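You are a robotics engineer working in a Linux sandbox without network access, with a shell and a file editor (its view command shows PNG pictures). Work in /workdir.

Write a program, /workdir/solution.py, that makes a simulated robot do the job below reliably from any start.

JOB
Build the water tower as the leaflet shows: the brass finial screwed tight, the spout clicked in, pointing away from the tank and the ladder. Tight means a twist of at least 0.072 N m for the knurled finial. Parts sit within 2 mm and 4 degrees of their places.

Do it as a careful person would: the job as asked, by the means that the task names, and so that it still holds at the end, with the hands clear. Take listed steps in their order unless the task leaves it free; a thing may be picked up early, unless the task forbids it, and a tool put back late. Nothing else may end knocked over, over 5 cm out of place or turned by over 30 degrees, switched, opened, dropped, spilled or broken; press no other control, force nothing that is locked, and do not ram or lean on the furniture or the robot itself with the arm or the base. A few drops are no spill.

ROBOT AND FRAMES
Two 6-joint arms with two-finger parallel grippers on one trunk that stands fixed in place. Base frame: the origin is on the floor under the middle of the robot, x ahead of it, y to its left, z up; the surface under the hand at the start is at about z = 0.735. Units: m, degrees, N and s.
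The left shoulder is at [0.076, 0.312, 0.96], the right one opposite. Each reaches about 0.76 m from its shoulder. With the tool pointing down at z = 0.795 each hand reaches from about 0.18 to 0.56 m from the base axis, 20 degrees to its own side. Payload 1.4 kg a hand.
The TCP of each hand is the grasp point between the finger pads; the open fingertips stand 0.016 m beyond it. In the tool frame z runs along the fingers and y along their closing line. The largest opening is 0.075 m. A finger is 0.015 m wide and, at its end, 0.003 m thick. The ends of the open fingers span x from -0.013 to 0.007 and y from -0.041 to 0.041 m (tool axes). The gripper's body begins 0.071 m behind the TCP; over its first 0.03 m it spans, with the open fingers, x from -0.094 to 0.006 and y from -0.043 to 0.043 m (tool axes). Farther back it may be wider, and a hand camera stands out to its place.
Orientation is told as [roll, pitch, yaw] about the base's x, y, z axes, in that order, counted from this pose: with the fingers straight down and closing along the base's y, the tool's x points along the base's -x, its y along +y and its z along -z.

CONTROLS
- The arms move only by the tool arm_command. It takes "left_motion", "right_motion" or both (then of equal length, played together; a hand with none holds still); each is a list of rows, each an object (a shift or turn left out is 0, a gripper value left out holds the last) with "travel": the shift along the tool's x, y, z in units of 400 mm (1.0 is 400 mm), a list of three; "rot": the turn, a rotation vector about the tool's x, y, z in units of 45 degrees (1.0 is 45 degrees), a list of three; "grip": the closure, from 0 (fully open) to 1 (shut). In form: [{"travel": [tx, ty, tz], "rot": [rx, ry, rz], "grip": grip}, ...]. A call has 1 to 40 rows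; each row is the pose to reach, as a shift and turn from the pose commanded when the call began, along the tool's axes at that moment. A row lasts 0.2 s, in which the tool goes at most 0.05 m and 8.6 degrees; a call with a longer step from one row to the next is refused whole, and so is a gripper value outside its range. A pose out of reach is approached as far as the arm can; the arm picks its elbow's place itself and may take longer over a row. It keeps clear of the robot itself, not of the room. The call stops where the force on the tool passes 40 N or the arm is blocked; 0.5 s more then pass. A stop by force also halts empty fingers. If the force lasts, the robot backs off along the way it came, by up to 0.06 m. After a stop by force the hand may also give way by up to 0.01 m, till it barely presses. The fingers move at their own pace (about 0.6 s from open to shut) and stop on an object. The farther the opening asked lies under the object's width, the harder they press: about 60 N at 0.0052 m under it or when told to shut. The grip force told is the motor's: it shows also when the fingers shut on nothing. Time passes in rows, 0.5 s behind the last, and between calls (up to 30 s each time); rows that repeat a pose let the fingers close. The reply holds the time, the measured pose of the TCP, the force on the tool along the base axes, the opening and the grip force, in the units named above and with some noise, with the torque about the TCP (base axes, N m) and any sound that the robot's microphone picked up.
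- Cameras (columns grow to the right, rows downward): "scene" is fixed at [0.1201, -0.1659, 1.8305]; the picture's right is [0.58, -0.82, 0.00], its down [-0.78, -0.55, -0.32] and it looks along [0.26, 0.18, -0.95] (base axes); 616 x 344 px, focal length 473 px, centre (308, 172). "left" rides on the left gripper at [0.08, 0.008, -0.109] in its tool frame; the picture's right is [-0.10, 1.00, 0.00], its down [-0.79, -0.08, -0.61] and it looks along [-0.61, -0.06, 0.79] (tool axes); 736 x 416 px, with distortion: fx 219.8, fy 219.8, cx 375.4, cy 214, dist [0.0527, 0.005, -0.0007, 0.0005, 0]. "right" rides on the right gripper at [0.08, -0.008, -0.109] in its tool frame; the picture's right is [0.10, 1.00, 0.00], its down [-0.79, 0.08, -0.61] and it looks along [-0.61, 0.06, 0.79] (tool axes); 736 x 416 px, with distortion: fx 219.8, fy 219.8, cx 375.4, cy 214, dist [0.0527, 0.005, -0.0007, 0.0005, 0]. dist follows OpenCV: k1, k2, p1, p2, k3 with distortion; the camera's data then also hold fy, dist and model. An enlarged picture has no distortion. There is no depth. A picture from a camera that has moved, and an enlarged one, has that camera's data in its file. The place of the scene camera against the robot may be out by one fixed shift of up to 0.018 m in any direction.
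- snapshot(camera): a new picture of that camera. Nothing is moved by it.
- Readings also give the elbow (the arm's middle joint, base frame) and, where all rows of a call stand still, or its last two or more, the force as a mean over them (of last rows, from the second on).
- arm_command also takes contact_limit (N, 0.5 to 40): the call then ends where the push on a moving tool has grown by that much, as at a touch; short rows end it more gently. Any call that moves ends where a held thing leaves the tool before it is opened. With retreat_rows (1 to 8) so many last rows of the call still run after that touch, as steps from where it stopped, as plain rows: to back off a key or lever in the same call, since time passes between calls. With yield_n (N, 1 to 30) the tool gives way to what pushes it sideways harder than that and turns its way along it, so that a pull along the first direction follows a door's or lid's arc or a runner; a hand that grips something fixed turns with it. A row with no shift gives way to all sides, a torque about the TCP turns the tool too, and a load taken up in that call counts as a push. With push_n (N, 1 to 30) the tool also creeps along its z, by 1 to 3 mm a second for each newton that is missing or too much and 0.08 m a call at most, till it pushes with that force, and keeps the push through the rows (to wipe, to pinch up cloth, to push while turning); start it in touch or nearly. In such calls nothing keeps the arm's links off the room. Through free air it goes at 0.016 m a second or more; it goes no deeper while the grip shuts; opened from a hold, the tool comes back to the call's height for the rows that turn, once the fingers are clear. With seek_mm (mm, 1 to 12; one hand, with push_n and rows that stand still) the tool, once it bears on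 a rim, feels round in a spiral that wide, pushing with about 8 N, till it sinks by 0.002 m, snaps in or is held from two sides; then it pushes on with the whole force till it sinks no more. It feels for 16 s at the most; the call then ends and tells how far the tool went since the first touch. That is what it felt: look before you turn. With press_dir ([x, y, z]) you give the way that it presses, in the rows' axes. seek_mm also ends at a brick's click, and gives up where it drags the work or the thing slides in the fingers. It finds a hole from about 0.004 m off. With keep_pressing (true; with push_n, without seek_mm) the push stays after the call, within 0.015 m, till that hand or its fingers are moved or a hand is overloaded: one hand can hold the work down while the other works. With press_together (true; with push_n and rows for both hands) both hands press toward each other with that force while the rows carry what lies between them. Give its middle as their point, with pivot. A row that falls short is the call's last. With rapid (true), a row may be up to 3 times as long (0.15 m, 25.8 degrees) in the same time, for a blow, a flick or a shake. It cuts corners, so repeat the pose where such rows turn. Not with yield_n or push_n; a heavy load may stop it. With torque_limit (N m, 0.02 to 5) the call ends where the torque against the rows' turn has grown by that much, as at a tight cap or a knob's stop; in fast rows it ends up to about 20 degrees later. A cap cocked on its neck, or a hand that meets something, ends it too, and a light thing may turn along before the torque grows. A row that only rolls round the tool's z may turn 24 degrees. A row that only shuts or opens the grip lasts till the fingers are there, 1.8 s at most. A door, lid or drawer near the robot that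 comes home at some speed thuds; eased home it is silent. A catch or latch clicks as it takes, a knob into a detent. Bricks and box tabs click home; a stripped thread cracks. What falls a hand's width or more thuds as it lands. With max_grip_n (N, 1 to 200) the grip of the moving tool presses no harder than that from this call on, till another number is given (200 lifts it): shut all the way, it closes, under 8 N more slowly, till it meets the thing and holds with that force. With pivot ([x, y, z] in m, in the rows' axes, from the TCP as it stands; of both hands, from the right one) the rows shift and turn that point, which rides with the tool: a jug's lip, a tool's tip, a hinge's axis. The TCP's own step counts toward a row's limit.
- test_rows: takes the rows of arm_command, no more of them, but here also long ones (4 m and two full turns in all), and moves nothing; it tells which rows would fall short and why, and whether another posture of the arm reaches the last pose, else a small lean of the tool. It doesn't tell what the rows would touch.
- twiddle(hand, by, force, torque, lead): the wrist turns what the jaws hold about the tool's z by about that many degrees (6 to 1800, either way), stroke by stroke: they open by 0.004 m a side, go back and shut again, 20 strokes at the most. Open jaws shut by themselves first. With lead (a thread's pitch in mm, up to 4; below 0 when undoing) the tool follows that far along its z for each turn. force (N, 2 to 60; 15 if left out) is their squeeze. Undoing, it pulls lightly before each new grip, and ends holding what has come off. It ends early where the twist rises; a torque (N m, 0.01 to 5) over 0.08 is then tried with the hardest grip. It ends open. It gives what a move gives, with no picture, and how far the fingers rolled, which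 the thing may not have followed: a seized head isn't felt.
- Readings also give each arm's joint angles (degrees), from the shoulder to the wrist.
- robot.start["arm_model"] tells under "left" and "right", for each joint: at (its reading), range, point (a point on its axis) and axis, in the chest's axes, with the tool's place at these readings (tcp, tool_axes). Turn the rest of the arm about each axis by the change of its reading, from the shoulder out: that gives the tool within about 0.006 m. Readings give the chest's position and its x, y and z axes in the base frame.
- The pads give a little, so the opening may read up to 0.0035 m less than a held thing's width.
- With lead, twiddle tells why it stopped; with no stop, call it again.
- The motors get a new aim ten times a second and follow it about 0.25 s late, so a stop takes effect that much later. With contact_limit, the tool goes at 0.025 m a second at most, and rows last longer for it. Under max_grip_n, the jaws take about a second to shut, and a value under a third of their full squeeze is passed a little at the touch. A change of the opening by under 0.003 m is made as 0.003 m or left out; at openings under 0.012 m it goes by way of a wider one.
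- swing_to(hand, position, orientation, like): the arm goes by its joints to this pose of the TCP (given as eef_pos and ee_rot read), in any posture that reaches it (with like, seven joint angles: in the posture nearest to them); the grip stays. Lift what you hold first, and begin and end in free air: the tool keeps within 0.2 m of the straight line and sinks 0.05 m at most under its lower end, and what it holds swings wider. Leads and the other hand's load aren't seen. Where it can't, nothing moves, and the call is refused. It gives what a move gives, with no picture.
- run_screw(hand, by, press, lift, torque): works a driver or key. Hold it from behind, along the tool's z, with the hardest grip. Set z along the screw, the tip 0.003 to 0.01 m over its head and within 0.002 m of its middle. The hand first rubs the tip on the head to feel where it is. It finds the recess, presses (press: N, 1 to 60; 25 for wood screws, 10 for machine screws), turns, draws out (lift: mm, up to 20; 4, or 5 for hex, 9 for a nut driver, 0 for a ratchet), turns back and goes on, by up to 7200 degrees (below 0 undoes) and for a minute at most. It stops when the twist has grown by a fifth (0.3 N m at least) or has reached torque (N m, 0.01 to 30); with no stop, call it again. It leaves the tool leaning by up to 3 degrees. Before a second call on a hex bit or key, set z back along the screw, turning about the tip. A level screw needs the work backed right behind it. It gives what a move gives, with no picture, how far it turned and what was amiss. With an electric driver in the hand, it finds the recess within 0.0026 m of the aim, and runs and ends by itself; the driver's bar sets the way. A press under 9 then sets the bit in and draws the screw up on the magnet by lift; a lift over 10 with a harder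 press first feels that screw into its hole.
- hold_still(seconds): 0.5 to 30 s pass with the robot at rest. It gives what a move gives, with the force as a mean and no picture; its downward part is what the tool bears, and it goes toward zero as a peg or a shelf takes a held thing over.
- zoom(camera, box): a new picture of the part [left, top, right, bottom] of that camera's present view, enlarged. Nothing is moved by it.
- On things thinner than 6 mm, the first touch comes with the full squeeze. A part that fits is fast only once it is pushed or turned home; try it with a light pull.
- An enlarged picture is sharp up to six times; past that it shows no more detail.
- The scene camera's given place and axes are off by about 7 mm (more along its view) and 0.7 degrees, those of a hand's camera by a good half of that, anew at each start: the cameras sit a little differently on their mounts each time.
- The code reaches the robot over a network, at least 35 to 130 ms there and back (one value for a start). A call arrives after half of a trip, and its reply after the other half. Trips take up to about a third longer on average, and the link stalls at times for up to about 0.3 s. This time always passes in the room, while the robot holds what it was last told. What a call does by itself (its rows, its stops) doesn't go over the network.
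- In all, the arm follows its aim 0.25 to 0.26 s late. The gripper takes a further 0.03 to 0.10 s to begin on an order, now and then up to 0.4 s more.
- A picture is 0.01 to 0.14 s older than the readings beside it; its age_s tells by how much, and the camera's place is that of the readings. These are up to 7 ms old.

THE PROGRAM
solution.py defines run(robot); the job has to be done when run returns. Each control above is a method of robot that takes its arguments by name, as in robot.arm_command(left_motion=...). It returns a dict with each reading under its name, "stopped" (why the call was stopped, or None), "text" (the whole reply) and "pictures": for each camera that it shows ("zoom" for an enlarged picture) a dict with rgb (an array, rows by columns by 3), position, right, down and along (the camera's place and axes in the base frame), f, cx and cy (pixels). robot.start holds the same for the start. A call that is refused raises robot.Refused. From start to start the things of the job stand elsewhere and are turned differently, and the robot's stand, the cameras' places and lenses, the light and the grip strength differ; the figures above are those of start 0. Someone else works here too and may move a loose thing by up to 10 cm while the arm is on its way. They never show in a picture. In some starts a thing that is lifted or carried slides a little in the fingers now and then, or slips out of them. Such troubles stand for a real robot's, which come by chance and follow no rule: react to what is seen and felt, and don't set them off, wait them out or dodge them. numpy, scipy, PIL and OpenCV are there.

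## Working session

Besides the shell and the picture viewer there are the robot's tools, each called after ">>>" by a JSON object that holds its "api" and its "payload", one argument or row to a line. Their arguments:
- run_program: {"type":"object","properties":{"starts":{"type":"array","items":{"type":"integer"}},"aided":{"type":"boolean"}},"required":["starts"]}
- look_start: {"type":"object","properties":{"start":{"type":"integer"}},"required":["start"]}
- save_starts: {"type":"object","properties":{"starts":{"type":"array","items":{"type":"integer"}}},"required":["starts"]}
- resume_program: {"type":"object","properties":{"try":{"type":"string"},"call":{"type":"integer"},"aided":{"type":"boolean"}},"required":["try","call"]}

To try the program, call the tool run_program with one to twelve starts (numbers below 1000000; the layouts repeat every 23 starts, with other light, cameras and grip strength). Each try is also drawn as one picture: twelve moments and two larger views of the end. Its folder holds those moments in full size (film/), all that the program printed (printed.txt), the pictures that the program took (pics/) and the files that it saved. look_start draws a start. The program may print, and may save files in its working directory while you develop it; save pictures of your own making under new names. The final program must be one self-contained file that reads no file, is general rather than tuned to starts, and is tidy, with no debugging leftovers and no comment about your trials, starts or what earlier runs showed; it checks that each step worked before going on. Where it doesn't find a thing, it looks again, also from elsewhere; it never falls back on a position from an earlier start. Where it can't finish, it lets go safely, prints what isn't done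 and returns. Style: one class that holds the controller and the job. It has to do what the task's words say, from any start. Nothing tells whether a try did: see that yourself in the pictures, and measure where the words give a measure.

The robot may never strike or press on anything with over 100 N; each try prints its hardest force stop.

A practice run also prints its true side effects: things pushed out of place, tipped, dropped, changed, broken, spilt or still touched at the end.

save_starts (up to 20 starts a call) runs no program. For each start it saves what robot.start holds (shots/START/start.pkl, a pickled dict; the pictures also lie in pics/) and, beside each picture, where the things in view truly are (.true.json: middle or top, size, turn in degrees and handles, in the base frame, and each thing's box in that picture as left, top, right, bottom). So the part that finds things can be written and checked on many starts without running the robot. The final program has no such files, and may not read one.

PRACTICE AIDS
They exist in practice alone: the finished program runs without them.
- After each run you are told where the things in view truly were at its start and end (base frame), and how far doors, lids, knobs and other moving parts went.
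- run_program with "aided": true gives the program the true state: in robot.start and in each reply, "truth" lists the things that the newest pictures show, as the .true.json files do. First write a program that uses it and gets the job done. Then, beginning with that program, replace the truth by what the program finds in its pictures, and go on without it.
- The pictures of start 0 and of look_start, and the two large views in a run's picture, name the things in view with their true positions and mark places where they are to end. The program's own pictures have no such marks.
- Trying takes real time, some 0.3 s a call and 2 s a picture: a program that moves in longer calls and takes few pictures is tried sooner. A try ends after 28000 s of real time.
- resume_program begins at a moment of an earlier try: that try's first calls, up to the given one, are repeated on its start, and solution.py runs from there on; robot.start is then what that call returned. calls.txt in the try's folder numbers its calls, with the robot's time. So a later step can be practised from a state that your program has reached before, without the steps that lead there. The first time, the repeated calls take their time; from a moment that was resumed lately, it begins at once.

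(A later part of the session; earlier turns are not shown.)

View /workdir/view/a.png

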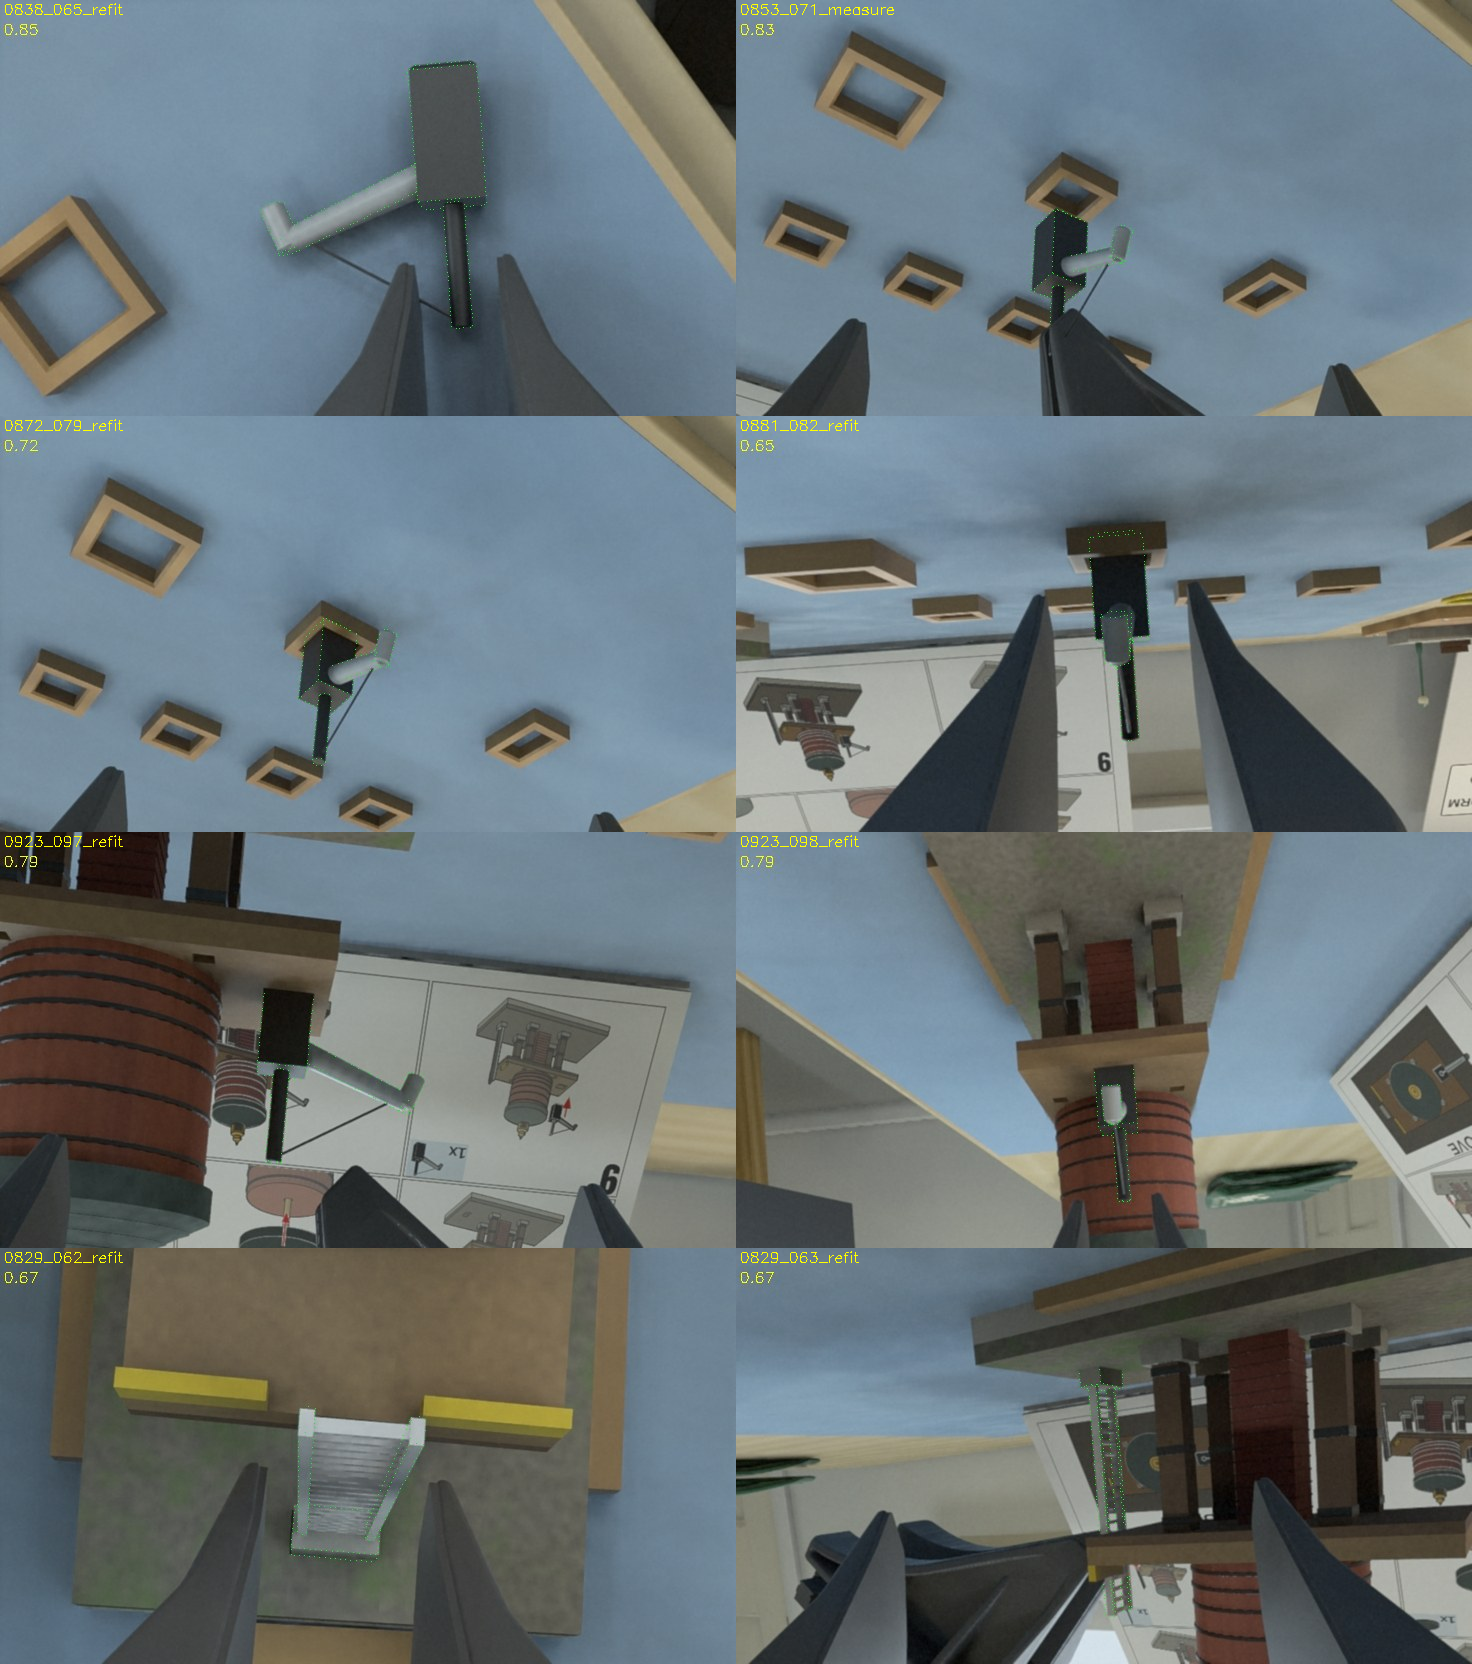

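```bash
cd /workdir && wc -l src/*.py && cat src/00_head.py src/a_geom.py src/b_shape.py src/c_vision.py
```

```text
    11 src/00_head.py
    93 src/a_geom.py
   150 src/b_shape.py
   195 src/c_vision.py
   128 src/d_arm.py
    63 src/e_models.py
   234 src/f_plan.py
   157 src/g_find.py
   264 src/h1_motion.py
   134 src/h2_look.py
    91 src/h3_plan.py
   283 src/h4_handle.py
    91 src/h5_fasten.py
    52 src/h6_job.py
  1946 total
"""Builds the water tower kit with two arms, steering every step by fitting part models to camera pictures."""

import itertools
from types import SimpleNamespace

import cv2
import numpy as np
from scipy.linalg import block_diag
from scipy.ndimage import minimum_filter1d
from scipy.spatial import ConvexHull
from scipy.spatial.transform import Rotation
# ---------------------------------------------------------------- rigid motions

MM = 0.001
DEG = np.pi / 180
EX, EY, EZ = np.eye(3)
DOWN = np.diag([-1.0, 1.0, -1.0])


def rot(vector):
    """Rotation matrix of a rotation vector."""
    return cv2.Rodrigues(np.asarray(vector, float).reshape(3))[0]


def rotvec(matrix):
    """Rotation vector of a rotation matrix."""
    return Rotation.from_matrix(matrix).as_rotvec()


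def pose(rotation=None, position=(0, 0, 0)):
    out = np.eye(4)
    if rotation is not None:
        out[:3, :3] = rotation
    out[:3, 3] = position
    return out


def shift(x=0.0, y=0.0, z=0.0):
    return pose(None, (x, y, z))


def spin(axis, degrees):
    return pose(rot(np.asarray(axis) * degrees * DEG))


def inv(frame):
    return pose(frame[:3, :3].T, -frame[:3, :3].T @ frame[:3, 3])


def carry(frame, points):
    return np.asarray(points) @ frame[:3, :3].T + frame[:3, 3]


def unit(vector):
    return vector / np.maximum(np.linalg.norm(vector, axis=-1, keepdims=True), 1e-12)


def square_up(matrix):
    u, _, v = np.linalg.svd(matrix)
    return u @ v


def nudge(frame, step):
    """The frame shifted by step[:3] and turned about its origin by step[3:], along its parent's axes."""
    return pose(rot(step[3:]) @ frame[:3, :3], frame[:3, 3] + step[:3])


def gap(frame, target):
    """The step that nudges the frame onto the target."""
    return np.r_[target[:3, 3] - frame[:3, 3], rotvec(target[:3, :3] @ frame[:3, :3].T)]


def skew(v):
    return np.array([[0, -v[2], v[1]], [v[2], 0, -v[0]], [-v[1], v[0], 0]])


def spread(mm, degrees, axes=None):
    """Covariance of a step with these standard deviations, along the given axes."""
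    cov = np.diag(np.r_[np.ones(3) * mm * MM, np.ones(3) * degrees * DEG] ** 2)
    return cov if axes is None else turn_cov(cov, axes)


def turn_cov(cov, rotation):
    both = np.kron(np.eye(2), rotation)
    return both @ cov @ both.T


def lever(arm):
    """Maps a step of a frame to the step of a point fixed to it at this distance."""
    out = np.eye(6)
    out[:3, 3:] = -skew(arm)
    return out


def wrap(degrees, period=360.0):
    return (degrees + period / 2) % period - period / 2


def heading(vector):
    return np.arctan2(vector[1], vector[0]) / DEG


def angle(a, b):
    return np.arccos(np.clip(unit(a) @ unit(b), -1, 1)) / DEG
# ---------------------------------------------------------------- shapes
# A piece is a convex solid (with optional convex pockets) and its edges. Sizes are given in millimetres.

def piece(planes, corners, edges, paint, pockets=()):
    corners = np.asarray(corners, float)
    middle = (corners.min(0) + corners.max(0)) / 2
    return SimpleNamespace(planes=np.asarray(planes, float), corners=corners, edges=edges, paint=paint,
                           pockets=list(pockets), middle=middle,
                           radius=np.linalg.norm(corners - middle, axis=1).max())


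def hull(points, paint, drawn=True):
    """Convex hull of the points. An edge is (start, end, one face's normal, the other's, is a crease)."""
    points = np.asarray(points, float) * MM
    solid = ConvexHull(points)
    edges = []
    for i, others in enumerate(solid.neighbors if drawn else []):
        for j in others[others > i]:
            one, other = solid.equations[i, :3], solid.equations[j, :3]
            if one @ other < 0.99999:
                a, b = np.intersect1d(solid.simplices[i], solid.simplices[j])
                edges.append((points[a], points[b], one, other, one @ other < 0.8))
    return piece(np.unique(solid.equations.round(8), axis=0), points[solid.vertices], edges, paint)


def block(x, y, z, paint, pockets=(), drawn=True):
    """A box over these ranges (a single number is a width about zero), with pockets sunk into its top."""
    spans = [(-s / 2, s / 2) if np.isscalar(s) else s for s in (x, y, z)]
    out = hull(list(itertools.product(*spans)), paint, drawn)
    top = spans[2][1]
    for px, py, wx, wy, floor in pockets:
        ranges = (px - wx / 2, px + wx / 2), (py - wy / 2, py + wy / 2)
        out.pockets.append(block(*ranges, (floor - 0.3, top + 1), paint, drawn=False).planes)
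        for a, b, one, other, _ in block(*ranges, (floor, top), paint).edges:
            if max(one[2], other[2]) > 0.5:
                out.edges.append((a, b, EZ, EZ, True))
            elif min(one[2], other[2]) < -0.5 and floor > spans[2][0] - 0.01:
                wall = -(one if abs(one[2]) < 0.5 else other)
                out.edges.append((a, b, wall, wall, True))
    return out


def turned(profile, paint, sides=32, frame=None):
    """Pieces of a body of revolution about z; the profile lists (radius, height) from the foot up."""
    profile = np.array([(0, profile[0][1]), *profile, (0, profile[-1][1])], float)
    turns = np.arange(sides + 1) * 2 * np.pi / sides
    rays = np.c_[np.cos(turns), np.sin(turns), 0 * turns] * 2 / (1 + np.cos(np.pi / sides))
    slopes = unit(np.diff(profile, axis=0)[:, ::-1] * (1, -1))
    faces = [unit(rays[:-1] + rays[1:]) * s[0] + EZ * s[1] for s in slopes]
    rings = [rays * r + EZ * z for r, z in profile]
    pieces, edges = [], []
    for k in range(1, len(profile) - 1):
        crease = slopes[k - 1] @ slopes[k] < 0.8
        edges += [(rings[k][i] * MM, rings[k][i + 1] * MM, faces[k - 1][i], faces[k][i], crease) for i in range(sides)]
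        if profile[k + 1, 1] != profile[k, 1]:
            edges += [(rings[k][i] * MM, rings[k + 1][i] * MM, faces[k][i - 1], faces[k][i], False) for i in range(sides)]
            pieces.append(hull(np.vstack([rings[k], rings[k + 1]]), paint, drawn=False))
    pieces[0].edges = edges
    return pieces if frame is None else [moved(p, frame) for p in pieces]


def tube(start, end, radius, paint):
    axis = np.subtract(end, start).astype(float)
    across = unit(np.cross(axis, EY if abs(unit(axis)[1]) < 0.9 else EX))
    frame = pose(np.c_[across, np.cross(unit(axis), across), unit(axis)], np.multiply(start, MM))
    return turned([(radius, 0), (radius, np.linalg.norm(axis))], paint, 16, frame)


def moved(part, frame):
    def planes(p):
        normals = p[:, :3] @ frame[:3, :3].T
        return np.c_[normals, p[:, 3] - normals @ frame[:3, 3]]
    edges = [(carry(frame, a), carry(frame, b), frame[:3, :3] @ m, frame[:3, :3] @ n, crease)
             for a, b, m, n, crease in part.edges]
    return piece(planes(part.planes), carry(frame, part.corners), edges, part.paint, map(planes, part.pockets))


def ring(radius, height, sides=16):
    """Edges of a circle drawn on an upward face."""
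    turns = np.arange(sides + 1) * 2 * np.pi / sides
    points = np.c_[radius * np.cos(turns), radius * np.sin(turns), height + 0 * turns] * MM
    return [(a, b, EZ, EZ, True) for a, b in zip(points, points[1:])]


def shape(pieces, marks=(), spacing=1.0):
    """A thing's pieces together with points spaced along all its edges."""
    rows, paints = [], []
    for edges, paint in [(p.edges, p.paint) for p in pieces] + [(marks, "any")]:
        for a, b, one, other, crease in edges:
            length = np.linalg.norm(b - a)
            count = max(1, min(int(length / (spacing * MM)), 90))
            along = (np.arange(count)[:, None] + 0.5) / count
            rest = np.r_[unit(b - a), one, other, crease, length / count]
            rows.append(np.c_[a + along * (b - a), np.tile(rest, (count, 1))])
            paints += [paint] * count
    rows = np.vstack(rows)
    corners = np.vstack([p.corners for p in pieces])
    return SimpleNamespace(pieces=pieces, points=rows[:, :3], tangents=rows[:, 3:6], one=rows[:, 6:9],
                           other=rows[:, 9:12], crease=rows[:, 12] > 0, lengths=rows[:, 13],
                           paints=np.array(paints), corners=corners, middle=(corners.min(0) + corners.max(0)) / 2)


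def skin(body):
    """Points spread over a shape's edges and flat tops, for clearance checks."""
    points = [body.corners, body.points]
    for part in body.pieces:
        low, high = part.corners.min(0), part.corners.max(0)
        grid = np.mgrid[low[0]:high[0]:5 * MM, low[1]:high[1]:5 * MM].reshape(2, -1).T
        for height in (low[2], high[2]):
            layer = np.c_[grid, np.full(len(grid), height)]
            points.append(layer[depth_outside(part.planes, layer) < 1e-6])
    points = np.vstack(points)
    return points[np.unique(np.floor(points / (3 * MM)), axis=0, return_index=True)[1]]


def depth_outside(planes, points):
    """A lower bound on the distance of points from a convex solid; negative inside."""
    return (points @ planes[:, :3].T + planes[:, 3]).max(-1)


def span_inside(planes, eye, rays, shrink=0.0):
    """The stretch of each ray (0 at the eye, 1 at its end) that lies inside a convex solid."""
    start = planes[:, :3] @ eye + planes[:, 3] + shrink
    rate = rays @ planes[:, :3].T
    rate[np.abs(rate) < 1e-12] = 1e-12
    hits = -start / rate
    return np.where(rate < 0, hits, 0).max(1), np.minimum(np.where(rate > 0, hits, 1).min(1), 1)


def hidden(points, eye, things):
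    """Which points are hidden from the eye by the things, each a (shape, pose, margin)."""
    out = np.zeros(len(points), bool)
    for body, frame, margin in things:
        back = inv(frame)
        origin = carry(back, eye)
        rays = carry(back, points) - origin
        squares = (rays ** 2).sum(1)
        for part in body.pieces:
            toward = part.middle - origin
            reach = np.clip(rays @ toward / squares, 0, 1)
            near = toward @ toward - 2 * reach * (rays @ toward) + reach ** 2 * squares
            near = np.flatnonzero(~out & (near < (part.radius + margin) ** 2))
            if len(near):
                enter, leave = span_inside(part.planes, origin, rays[near], 0.06 * MM - margin)
                blocked = enter < leave
                for pocket in part.pockets:
                    first, last = span_inside(pocket, origin, rays[near], -0.1 * MM - margin)
                    blocked &= ~((first <= enter) & (last >= leave))
                out[near[blocked]] = True
    return out
# ---------------------------------------------------------------- pictures

SWELLING = 0.5
FARTHEST = 60


def lens(picture):
    """A picture with its optics; 'eye' is the camera's pose as the robot reads it."""
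    dist = picture.get("dist")
    axes = square_up(np.c_[picture["right"], picture["down"], picture["along"]])
    return SimpleNamespace(image=cv2.GaussianBlur(picture["rgb"].astype(np.float32), (0, 0), 0.6),
                           size=np.array(picture["rgb"].shape[1::-1]), eye=pose(axes, picture["position"]),
                           f=np.array([picture["f"], picture.get("fy", picture["f"])]),
                           centre=np.array([picture["cx"], picture["cy"]]) - 0.5,
                           dist=np.zeros(5) if dist is None else np.array(dist, float))


def project(view, points):
    """Pixels of points given in the camera's frame."""
    flat = points[..., :2] / np.maximum(points[..., 2:], 1e-4)
    if view.dist.any():
        k1, k2, p1, p2, k3 = view.dist
        x, y = flat[..., 0], flat[..., 1]
        r2 = x * x + y * y
        gain = 1 + r2 * (k1 + r2 * (k2 + r2 * k3))
        flat = np.stack([x * gain + 2 * p1 * x * y + p2 * (r2 + 2 * x * x),
                         y * gain + p1 * (r2 + 2 * y * y) + 2 * p2 * x * y], -1)
    return flat * view.f + view.centre


def sight(view, pixels):
    """Directions of pixels in the camera's frame."""
    pixels = np.atleast_2d(pixels).astype(float)
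    rays = np.c_[(pixels - view.centre) / view.f, np.ones(len(pixels))]
    for _ in range(25 if view.dist.any() else 0):
        rays[:, :2] += 0.6 * (pixels - project(view, rays)) / view.f
    return rays


def in_picture(view, pixels, border=0):
    return ((pixels >= border) & (pixels <= view.size - 1 - border)).all(-1)


def sample(image, pixels):
    grid = pixels.astype(np.float32)
    return cv2.remap(image, grid[..., 0], grid[..., 1], cv2.INTER_LINEAR, borderMode=cv2.BORDER_REPLICATE)


def outline(view, eye, things, blockers, limit=500, spacing=3.0):
    """Visible edge points of the things, each a (shape, pose), seen by a camera at 'eye'."""
    back = inv(eye)
    found = []
    for body, frame in things:
        toward = carry(inv(frame), eye[:3, 3]) - body.points
        toward = unit(toward)
        one, other = (toward * body.one).sum(1), (toward * body.other).sum(1)
        rim = (one > 0) != (other > 0)
        keep = np.flatnonzero(rim | (body.crease & (np.minimum(one, other) > 0.05)))
        points = carry(frame, body.points[keep])
        local = carry(back, points)
        pixels = project(view, local)
        ahead = project(view, local + 1e-5 * body.tangents[keep] @ (back @ frame)[:3, :3].T) - pixels
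        behind = np.where((one > other)[keep, None], body.other[keep], body.one[keep]) @ (back @ frame)[:3, :3].T
        normals = unit(ahead[:, ::-1] * (1, -1))
        normals *= np.where(((project(view, local + 1e-5 * behind) - pixels) * normals).sum(1) < 0, -1, 1)[:, None]
        length = np.linalg.norm(ahead, axis=1) * body.lengths[keep] / 1e-5
        seen = (local[:, 2] > 0.02) & in_picture(view, pixels, 3)
        found.append([a[seen] for a in (points, pixels, normals, length, rim[keep], body.paints[keep])])
    columns = [np.concatenate(c) for c in zip(*found)]
    for step, hide in ((max(spacing, columns[3].sum() / limit / 2.5), True), (None, False)):
        step = step or max(spacing, columns[3].sum() / limit)
        count = np.floor(np.cumsum(np.minimum(columns[3], step)) / step + 1e-6)
        columns[3] = np.maximum(columns[3], step)
        columns = [c[np.diff(count, prepend=0) > 0] for c in columns]
        if hide:
            seen = ~hidden(columns[0], eye[:3, 3], [(b, f, 0.0) for b, f in things] + list(blockers))
            columns = [c[seen] for c in columns]
    return SimpleNamespace(points=columns[0], pixels=columns[1], normals=columns[2], rim=columns[4], paints=columns[5])


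def edge_rates(view, eye, edges, centre):
    """How far each edge point moves along its normal, in pixels, per step about 'centre' and per pixel of swelling."""
    local = carry(inv(eye), edges.points)
    grad = np.stack([((project(view, local + 1e-6 * axis) - edges.pixels) * edges.normals).sum(1) / 1e-6
                     for axis in eye[:3, :3]], 1)
    return np.c_[grad, np.cross(edges.points - centre, grad), edges.rim]


def edge_candidates(view, edges, reach):
    """Offsets and strengths of the picture's edges along each point's normal."""
    offsets = np.arange(-reach - 4, reach + 5, dtype=float)
    line = edges.pixels[:, None] + offsets[None, :, None] * edges.normals[:, None]
    side = 1.5 * (edges.normals[:, ::-1] * (1, -1))[:, None]
    left, middle, right = (sample(view.image, line + k * side) for k in (-1, 0, 1))
    colours = (left + middle + right) / 3
    across = np.linalg.norm(colours[:, 2:] - colours[:, :-2], axis=2) / 2
    along = np.linalg.norm(left - right, axis=2)[:, 1:-1] / 3
    level = 0.012 * colours[:, 1:-1].sum(2) + 2.0
    before, here, after = across[:, 2:-4], across[:, 3:-3], across[:, 4:-2]
    strength = here ** 2 / (here ** 2 + level[:, 3:-3] ** 2 + 9 * along[:, 3:-3] ** 2)
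    strength *= (here > before) & (here >= after) & in_picture(view, line[:, 4:-4], 1)
    where = offsets[4:-4] + np.clip((after - before) / np.maximum(2 * (2 * here - before - after), 1e-6), -0.5, 0.5)
    best = np.argsort(-strength, axis=1)[:, :min(12, strength.shape[1])]
    return np.take_along_axis(where, best, 1), np.take_along_axis(strength, best, 1)


def settle(rates, where, strength, prior, start, widths):
    """Refines a step so that the points fall on picture edges; prior is (information, mean)."""
    step = start
    for width in widths:
        miss = where - (rates @ step)[:, None]
        likely = strength * np.exp(-0.5 * (miss / width) ** 2)
        share = likely / (likely.sum(1, keepdims=True) + 0.15)
        weight = share.sum(1) / max(width, 0.7) ** 2
        aim = (share * where).sum(1) / np.maximum(share.sum(1), 1e-9)
        info = rates.T @ (rates * weight[:, None])
        step = np.linalg.solve(info + prior[0], rates.T @ (weight * aim) + prior[0] @ prior[1])
    hit = (strength * np.exp(-0.5 * ((where - (rates @ step)[:, None]) / widths[-1]) ** 2)).max(1)
    off = step - prior[1]
    return step, info, hit, np.log(hit + 0.15).sum() - 0.5 * off @ prior[0] @ off


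def search(rates, where, strength, prior, reach, rng):
    """The best step found from many random starts under the prior."""
    grid = np.arange(-reach, reach + 1)
    width = max(1.5, reach / 12)
    table = np.log(0.15 + (strength[..., None] * np.exp(-0.5 * ((where[..., None] - grid) / width) ** 2)).max(1))
    rows = np.arange(len(rates))
    root = np.linalg.cholesky(np.linalg.inv(prior[0]))

    def scores(steps):
        index = np.clip(np.rint(steps @ rates.T).astype(int) + reach, 0, 2 * reach)
        off = steps - prior[1]
        return table[rows, index].sum(1) - 0.5 * ((off @ prior[0]) * off).sum(1)

    steps = prior[1] + rng.standard_normal((1500, 7)) * rng.uniform(0.2, 1.3, (1500, 1)) @ root.T
    for scale in (0.3, 0.12):
        steps = steps[np.argsort(-scores(steps))[:24]]
        steps = np.vstack([steps, np.repeat(steps, 40, 0) + scale * rng.standard_normal((960, 7)) @ root.T])
    steps = np.vstack([steps[np.argsort(-scores(steps))[:48:4]], prior[1]])
    widths = np.geomspace(1.5 * width, 1.0, 7)
    return max((settle(rates, where, strength, prior, s, widths) for s in steps), key=lambda r: r[3])[0]


def fit_from(start, doubt, views, things, centre, cov, blockers, limit, rng):
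    """One fit, searching first within 'doubt' of the step 'start'."""
    home = pose(None, centre)
    frame = nudge(home, start)
    known = block_diag(np.linalg.inv(cov), SWELLING ** -2)
    for stage in range(4):
        placed = [(body, frame @ inv(home) @ at) for body, at in things]
        seen = [(view, eye, outline(view, eye, placed, blockers, limit)) for view, eye in views]
        seen = [(view, edges, edge_rates(view, eye, edges, frame[:3, 3])) for view, eye, edges in seen if len(edges.points) > 3]
        if not seen:
            return SimpleNamespace(motion=np.eye(4), info=np.zeros((6, 6)), share=0.0, count=0, cov=cov,
                                   step=np.zeros(6), score=0.0)
        scatters = [2.5 * np.sqrt(((rates[:, :6] @ doubt) * rates[:, :6]).sum(1).max()) for _, _, rates in seen]
        if stage == 0:
            seen = [s for s, scatter in zip(seen, scatters) if scatter <= max(2 * FARTHEST, min(scatters))]
        reach = max(6, int(min(max(scatters), FARTHEST)) // 3 ** stage)
        rates = np.vstack([rates for _, _, rates in seen])
        where, strength = map(np.vstack, zip(*(edge_candidates(view, edges, reach) for view, edges, _ in seen)))
        if stage == 0:
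            step = search(rates, where, strength, (block_diag(np.linalg.inv(doubt), SWELLING ** -2), np.zeros(7)), reach, rng)
        else:
            step, info, hit, _ = settle(rates, where, strength, (known, np.r_[gap(frame, home), 0]), np.zeros(7),
                                        (3, 2.2, 1.6, 1.2, 1, 1) if stage == 1 else (1.3, 1, 0.8, 0.8, 0.8))
        frame = nudge(frame, step[:6])
    info *= min(1.0, 60 / max(hit.sum(), 1))
    info = info[:6, :6] - np.outer(info[6, :6], info[6, :6]) / (info[6, 6] + known[6, 6])
    step = gap(home, frame)
    return SimpleNamespace(motion=frame @ inv(home), info=info, share=float((hit > 0.25).mean()), count=len(hit),
                           cov=np.linalg.inv(info + known[:6, :6]), step=step,
                           score=hit.mean() - 0.015 * np.log1p(step @ known[:6, :6] @ step / 6))


def fit(views, things, centre, cov, blockers=(), limit=450, tries=10):
    """Finds the common step of the things about 'centre' that lays their edges on those in the pictures.

    views: (picture, camera pose) pairs; cov: covariance of the step beforehand. While the match is poor, the search
    begins anew, farther and farther out. Outlines may look a little swollen or shrunk, which is fitted too. Gives the
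    motion (a pose), the information that the pictures add, the share of edge points matched and their number.
    """
    rng = np.random.default_rng(0)
    best = fit_from(np.zeros(6), cov, views, things, centre, cov, blockers, limit, rng)
    for attempt in range(1, tries):
        if best.count < 25 or best.share > 0.88 - 0.02 * attempt and best.share > 0.7:
            break
        # Poor matches are searched for farther out; the others, also round the best one so far.
        wider = cov * (1 + attempt ** 2 / 6 * (best.share < 0.62))
        middle, doubt = (np.zeros(6), wider) if attempt % 2 else (best.step, wider / 3)
        start = middle + 0.6 * np.linalg.cholesky(doubt) @ rng.standard_normal(6)
        found = fit_from(start, doubt, views, things, centre, cov, blockers, limit, rng)
        best = found if found.score > best.score and found.count > 0.6 * best.count else best
    return best
```

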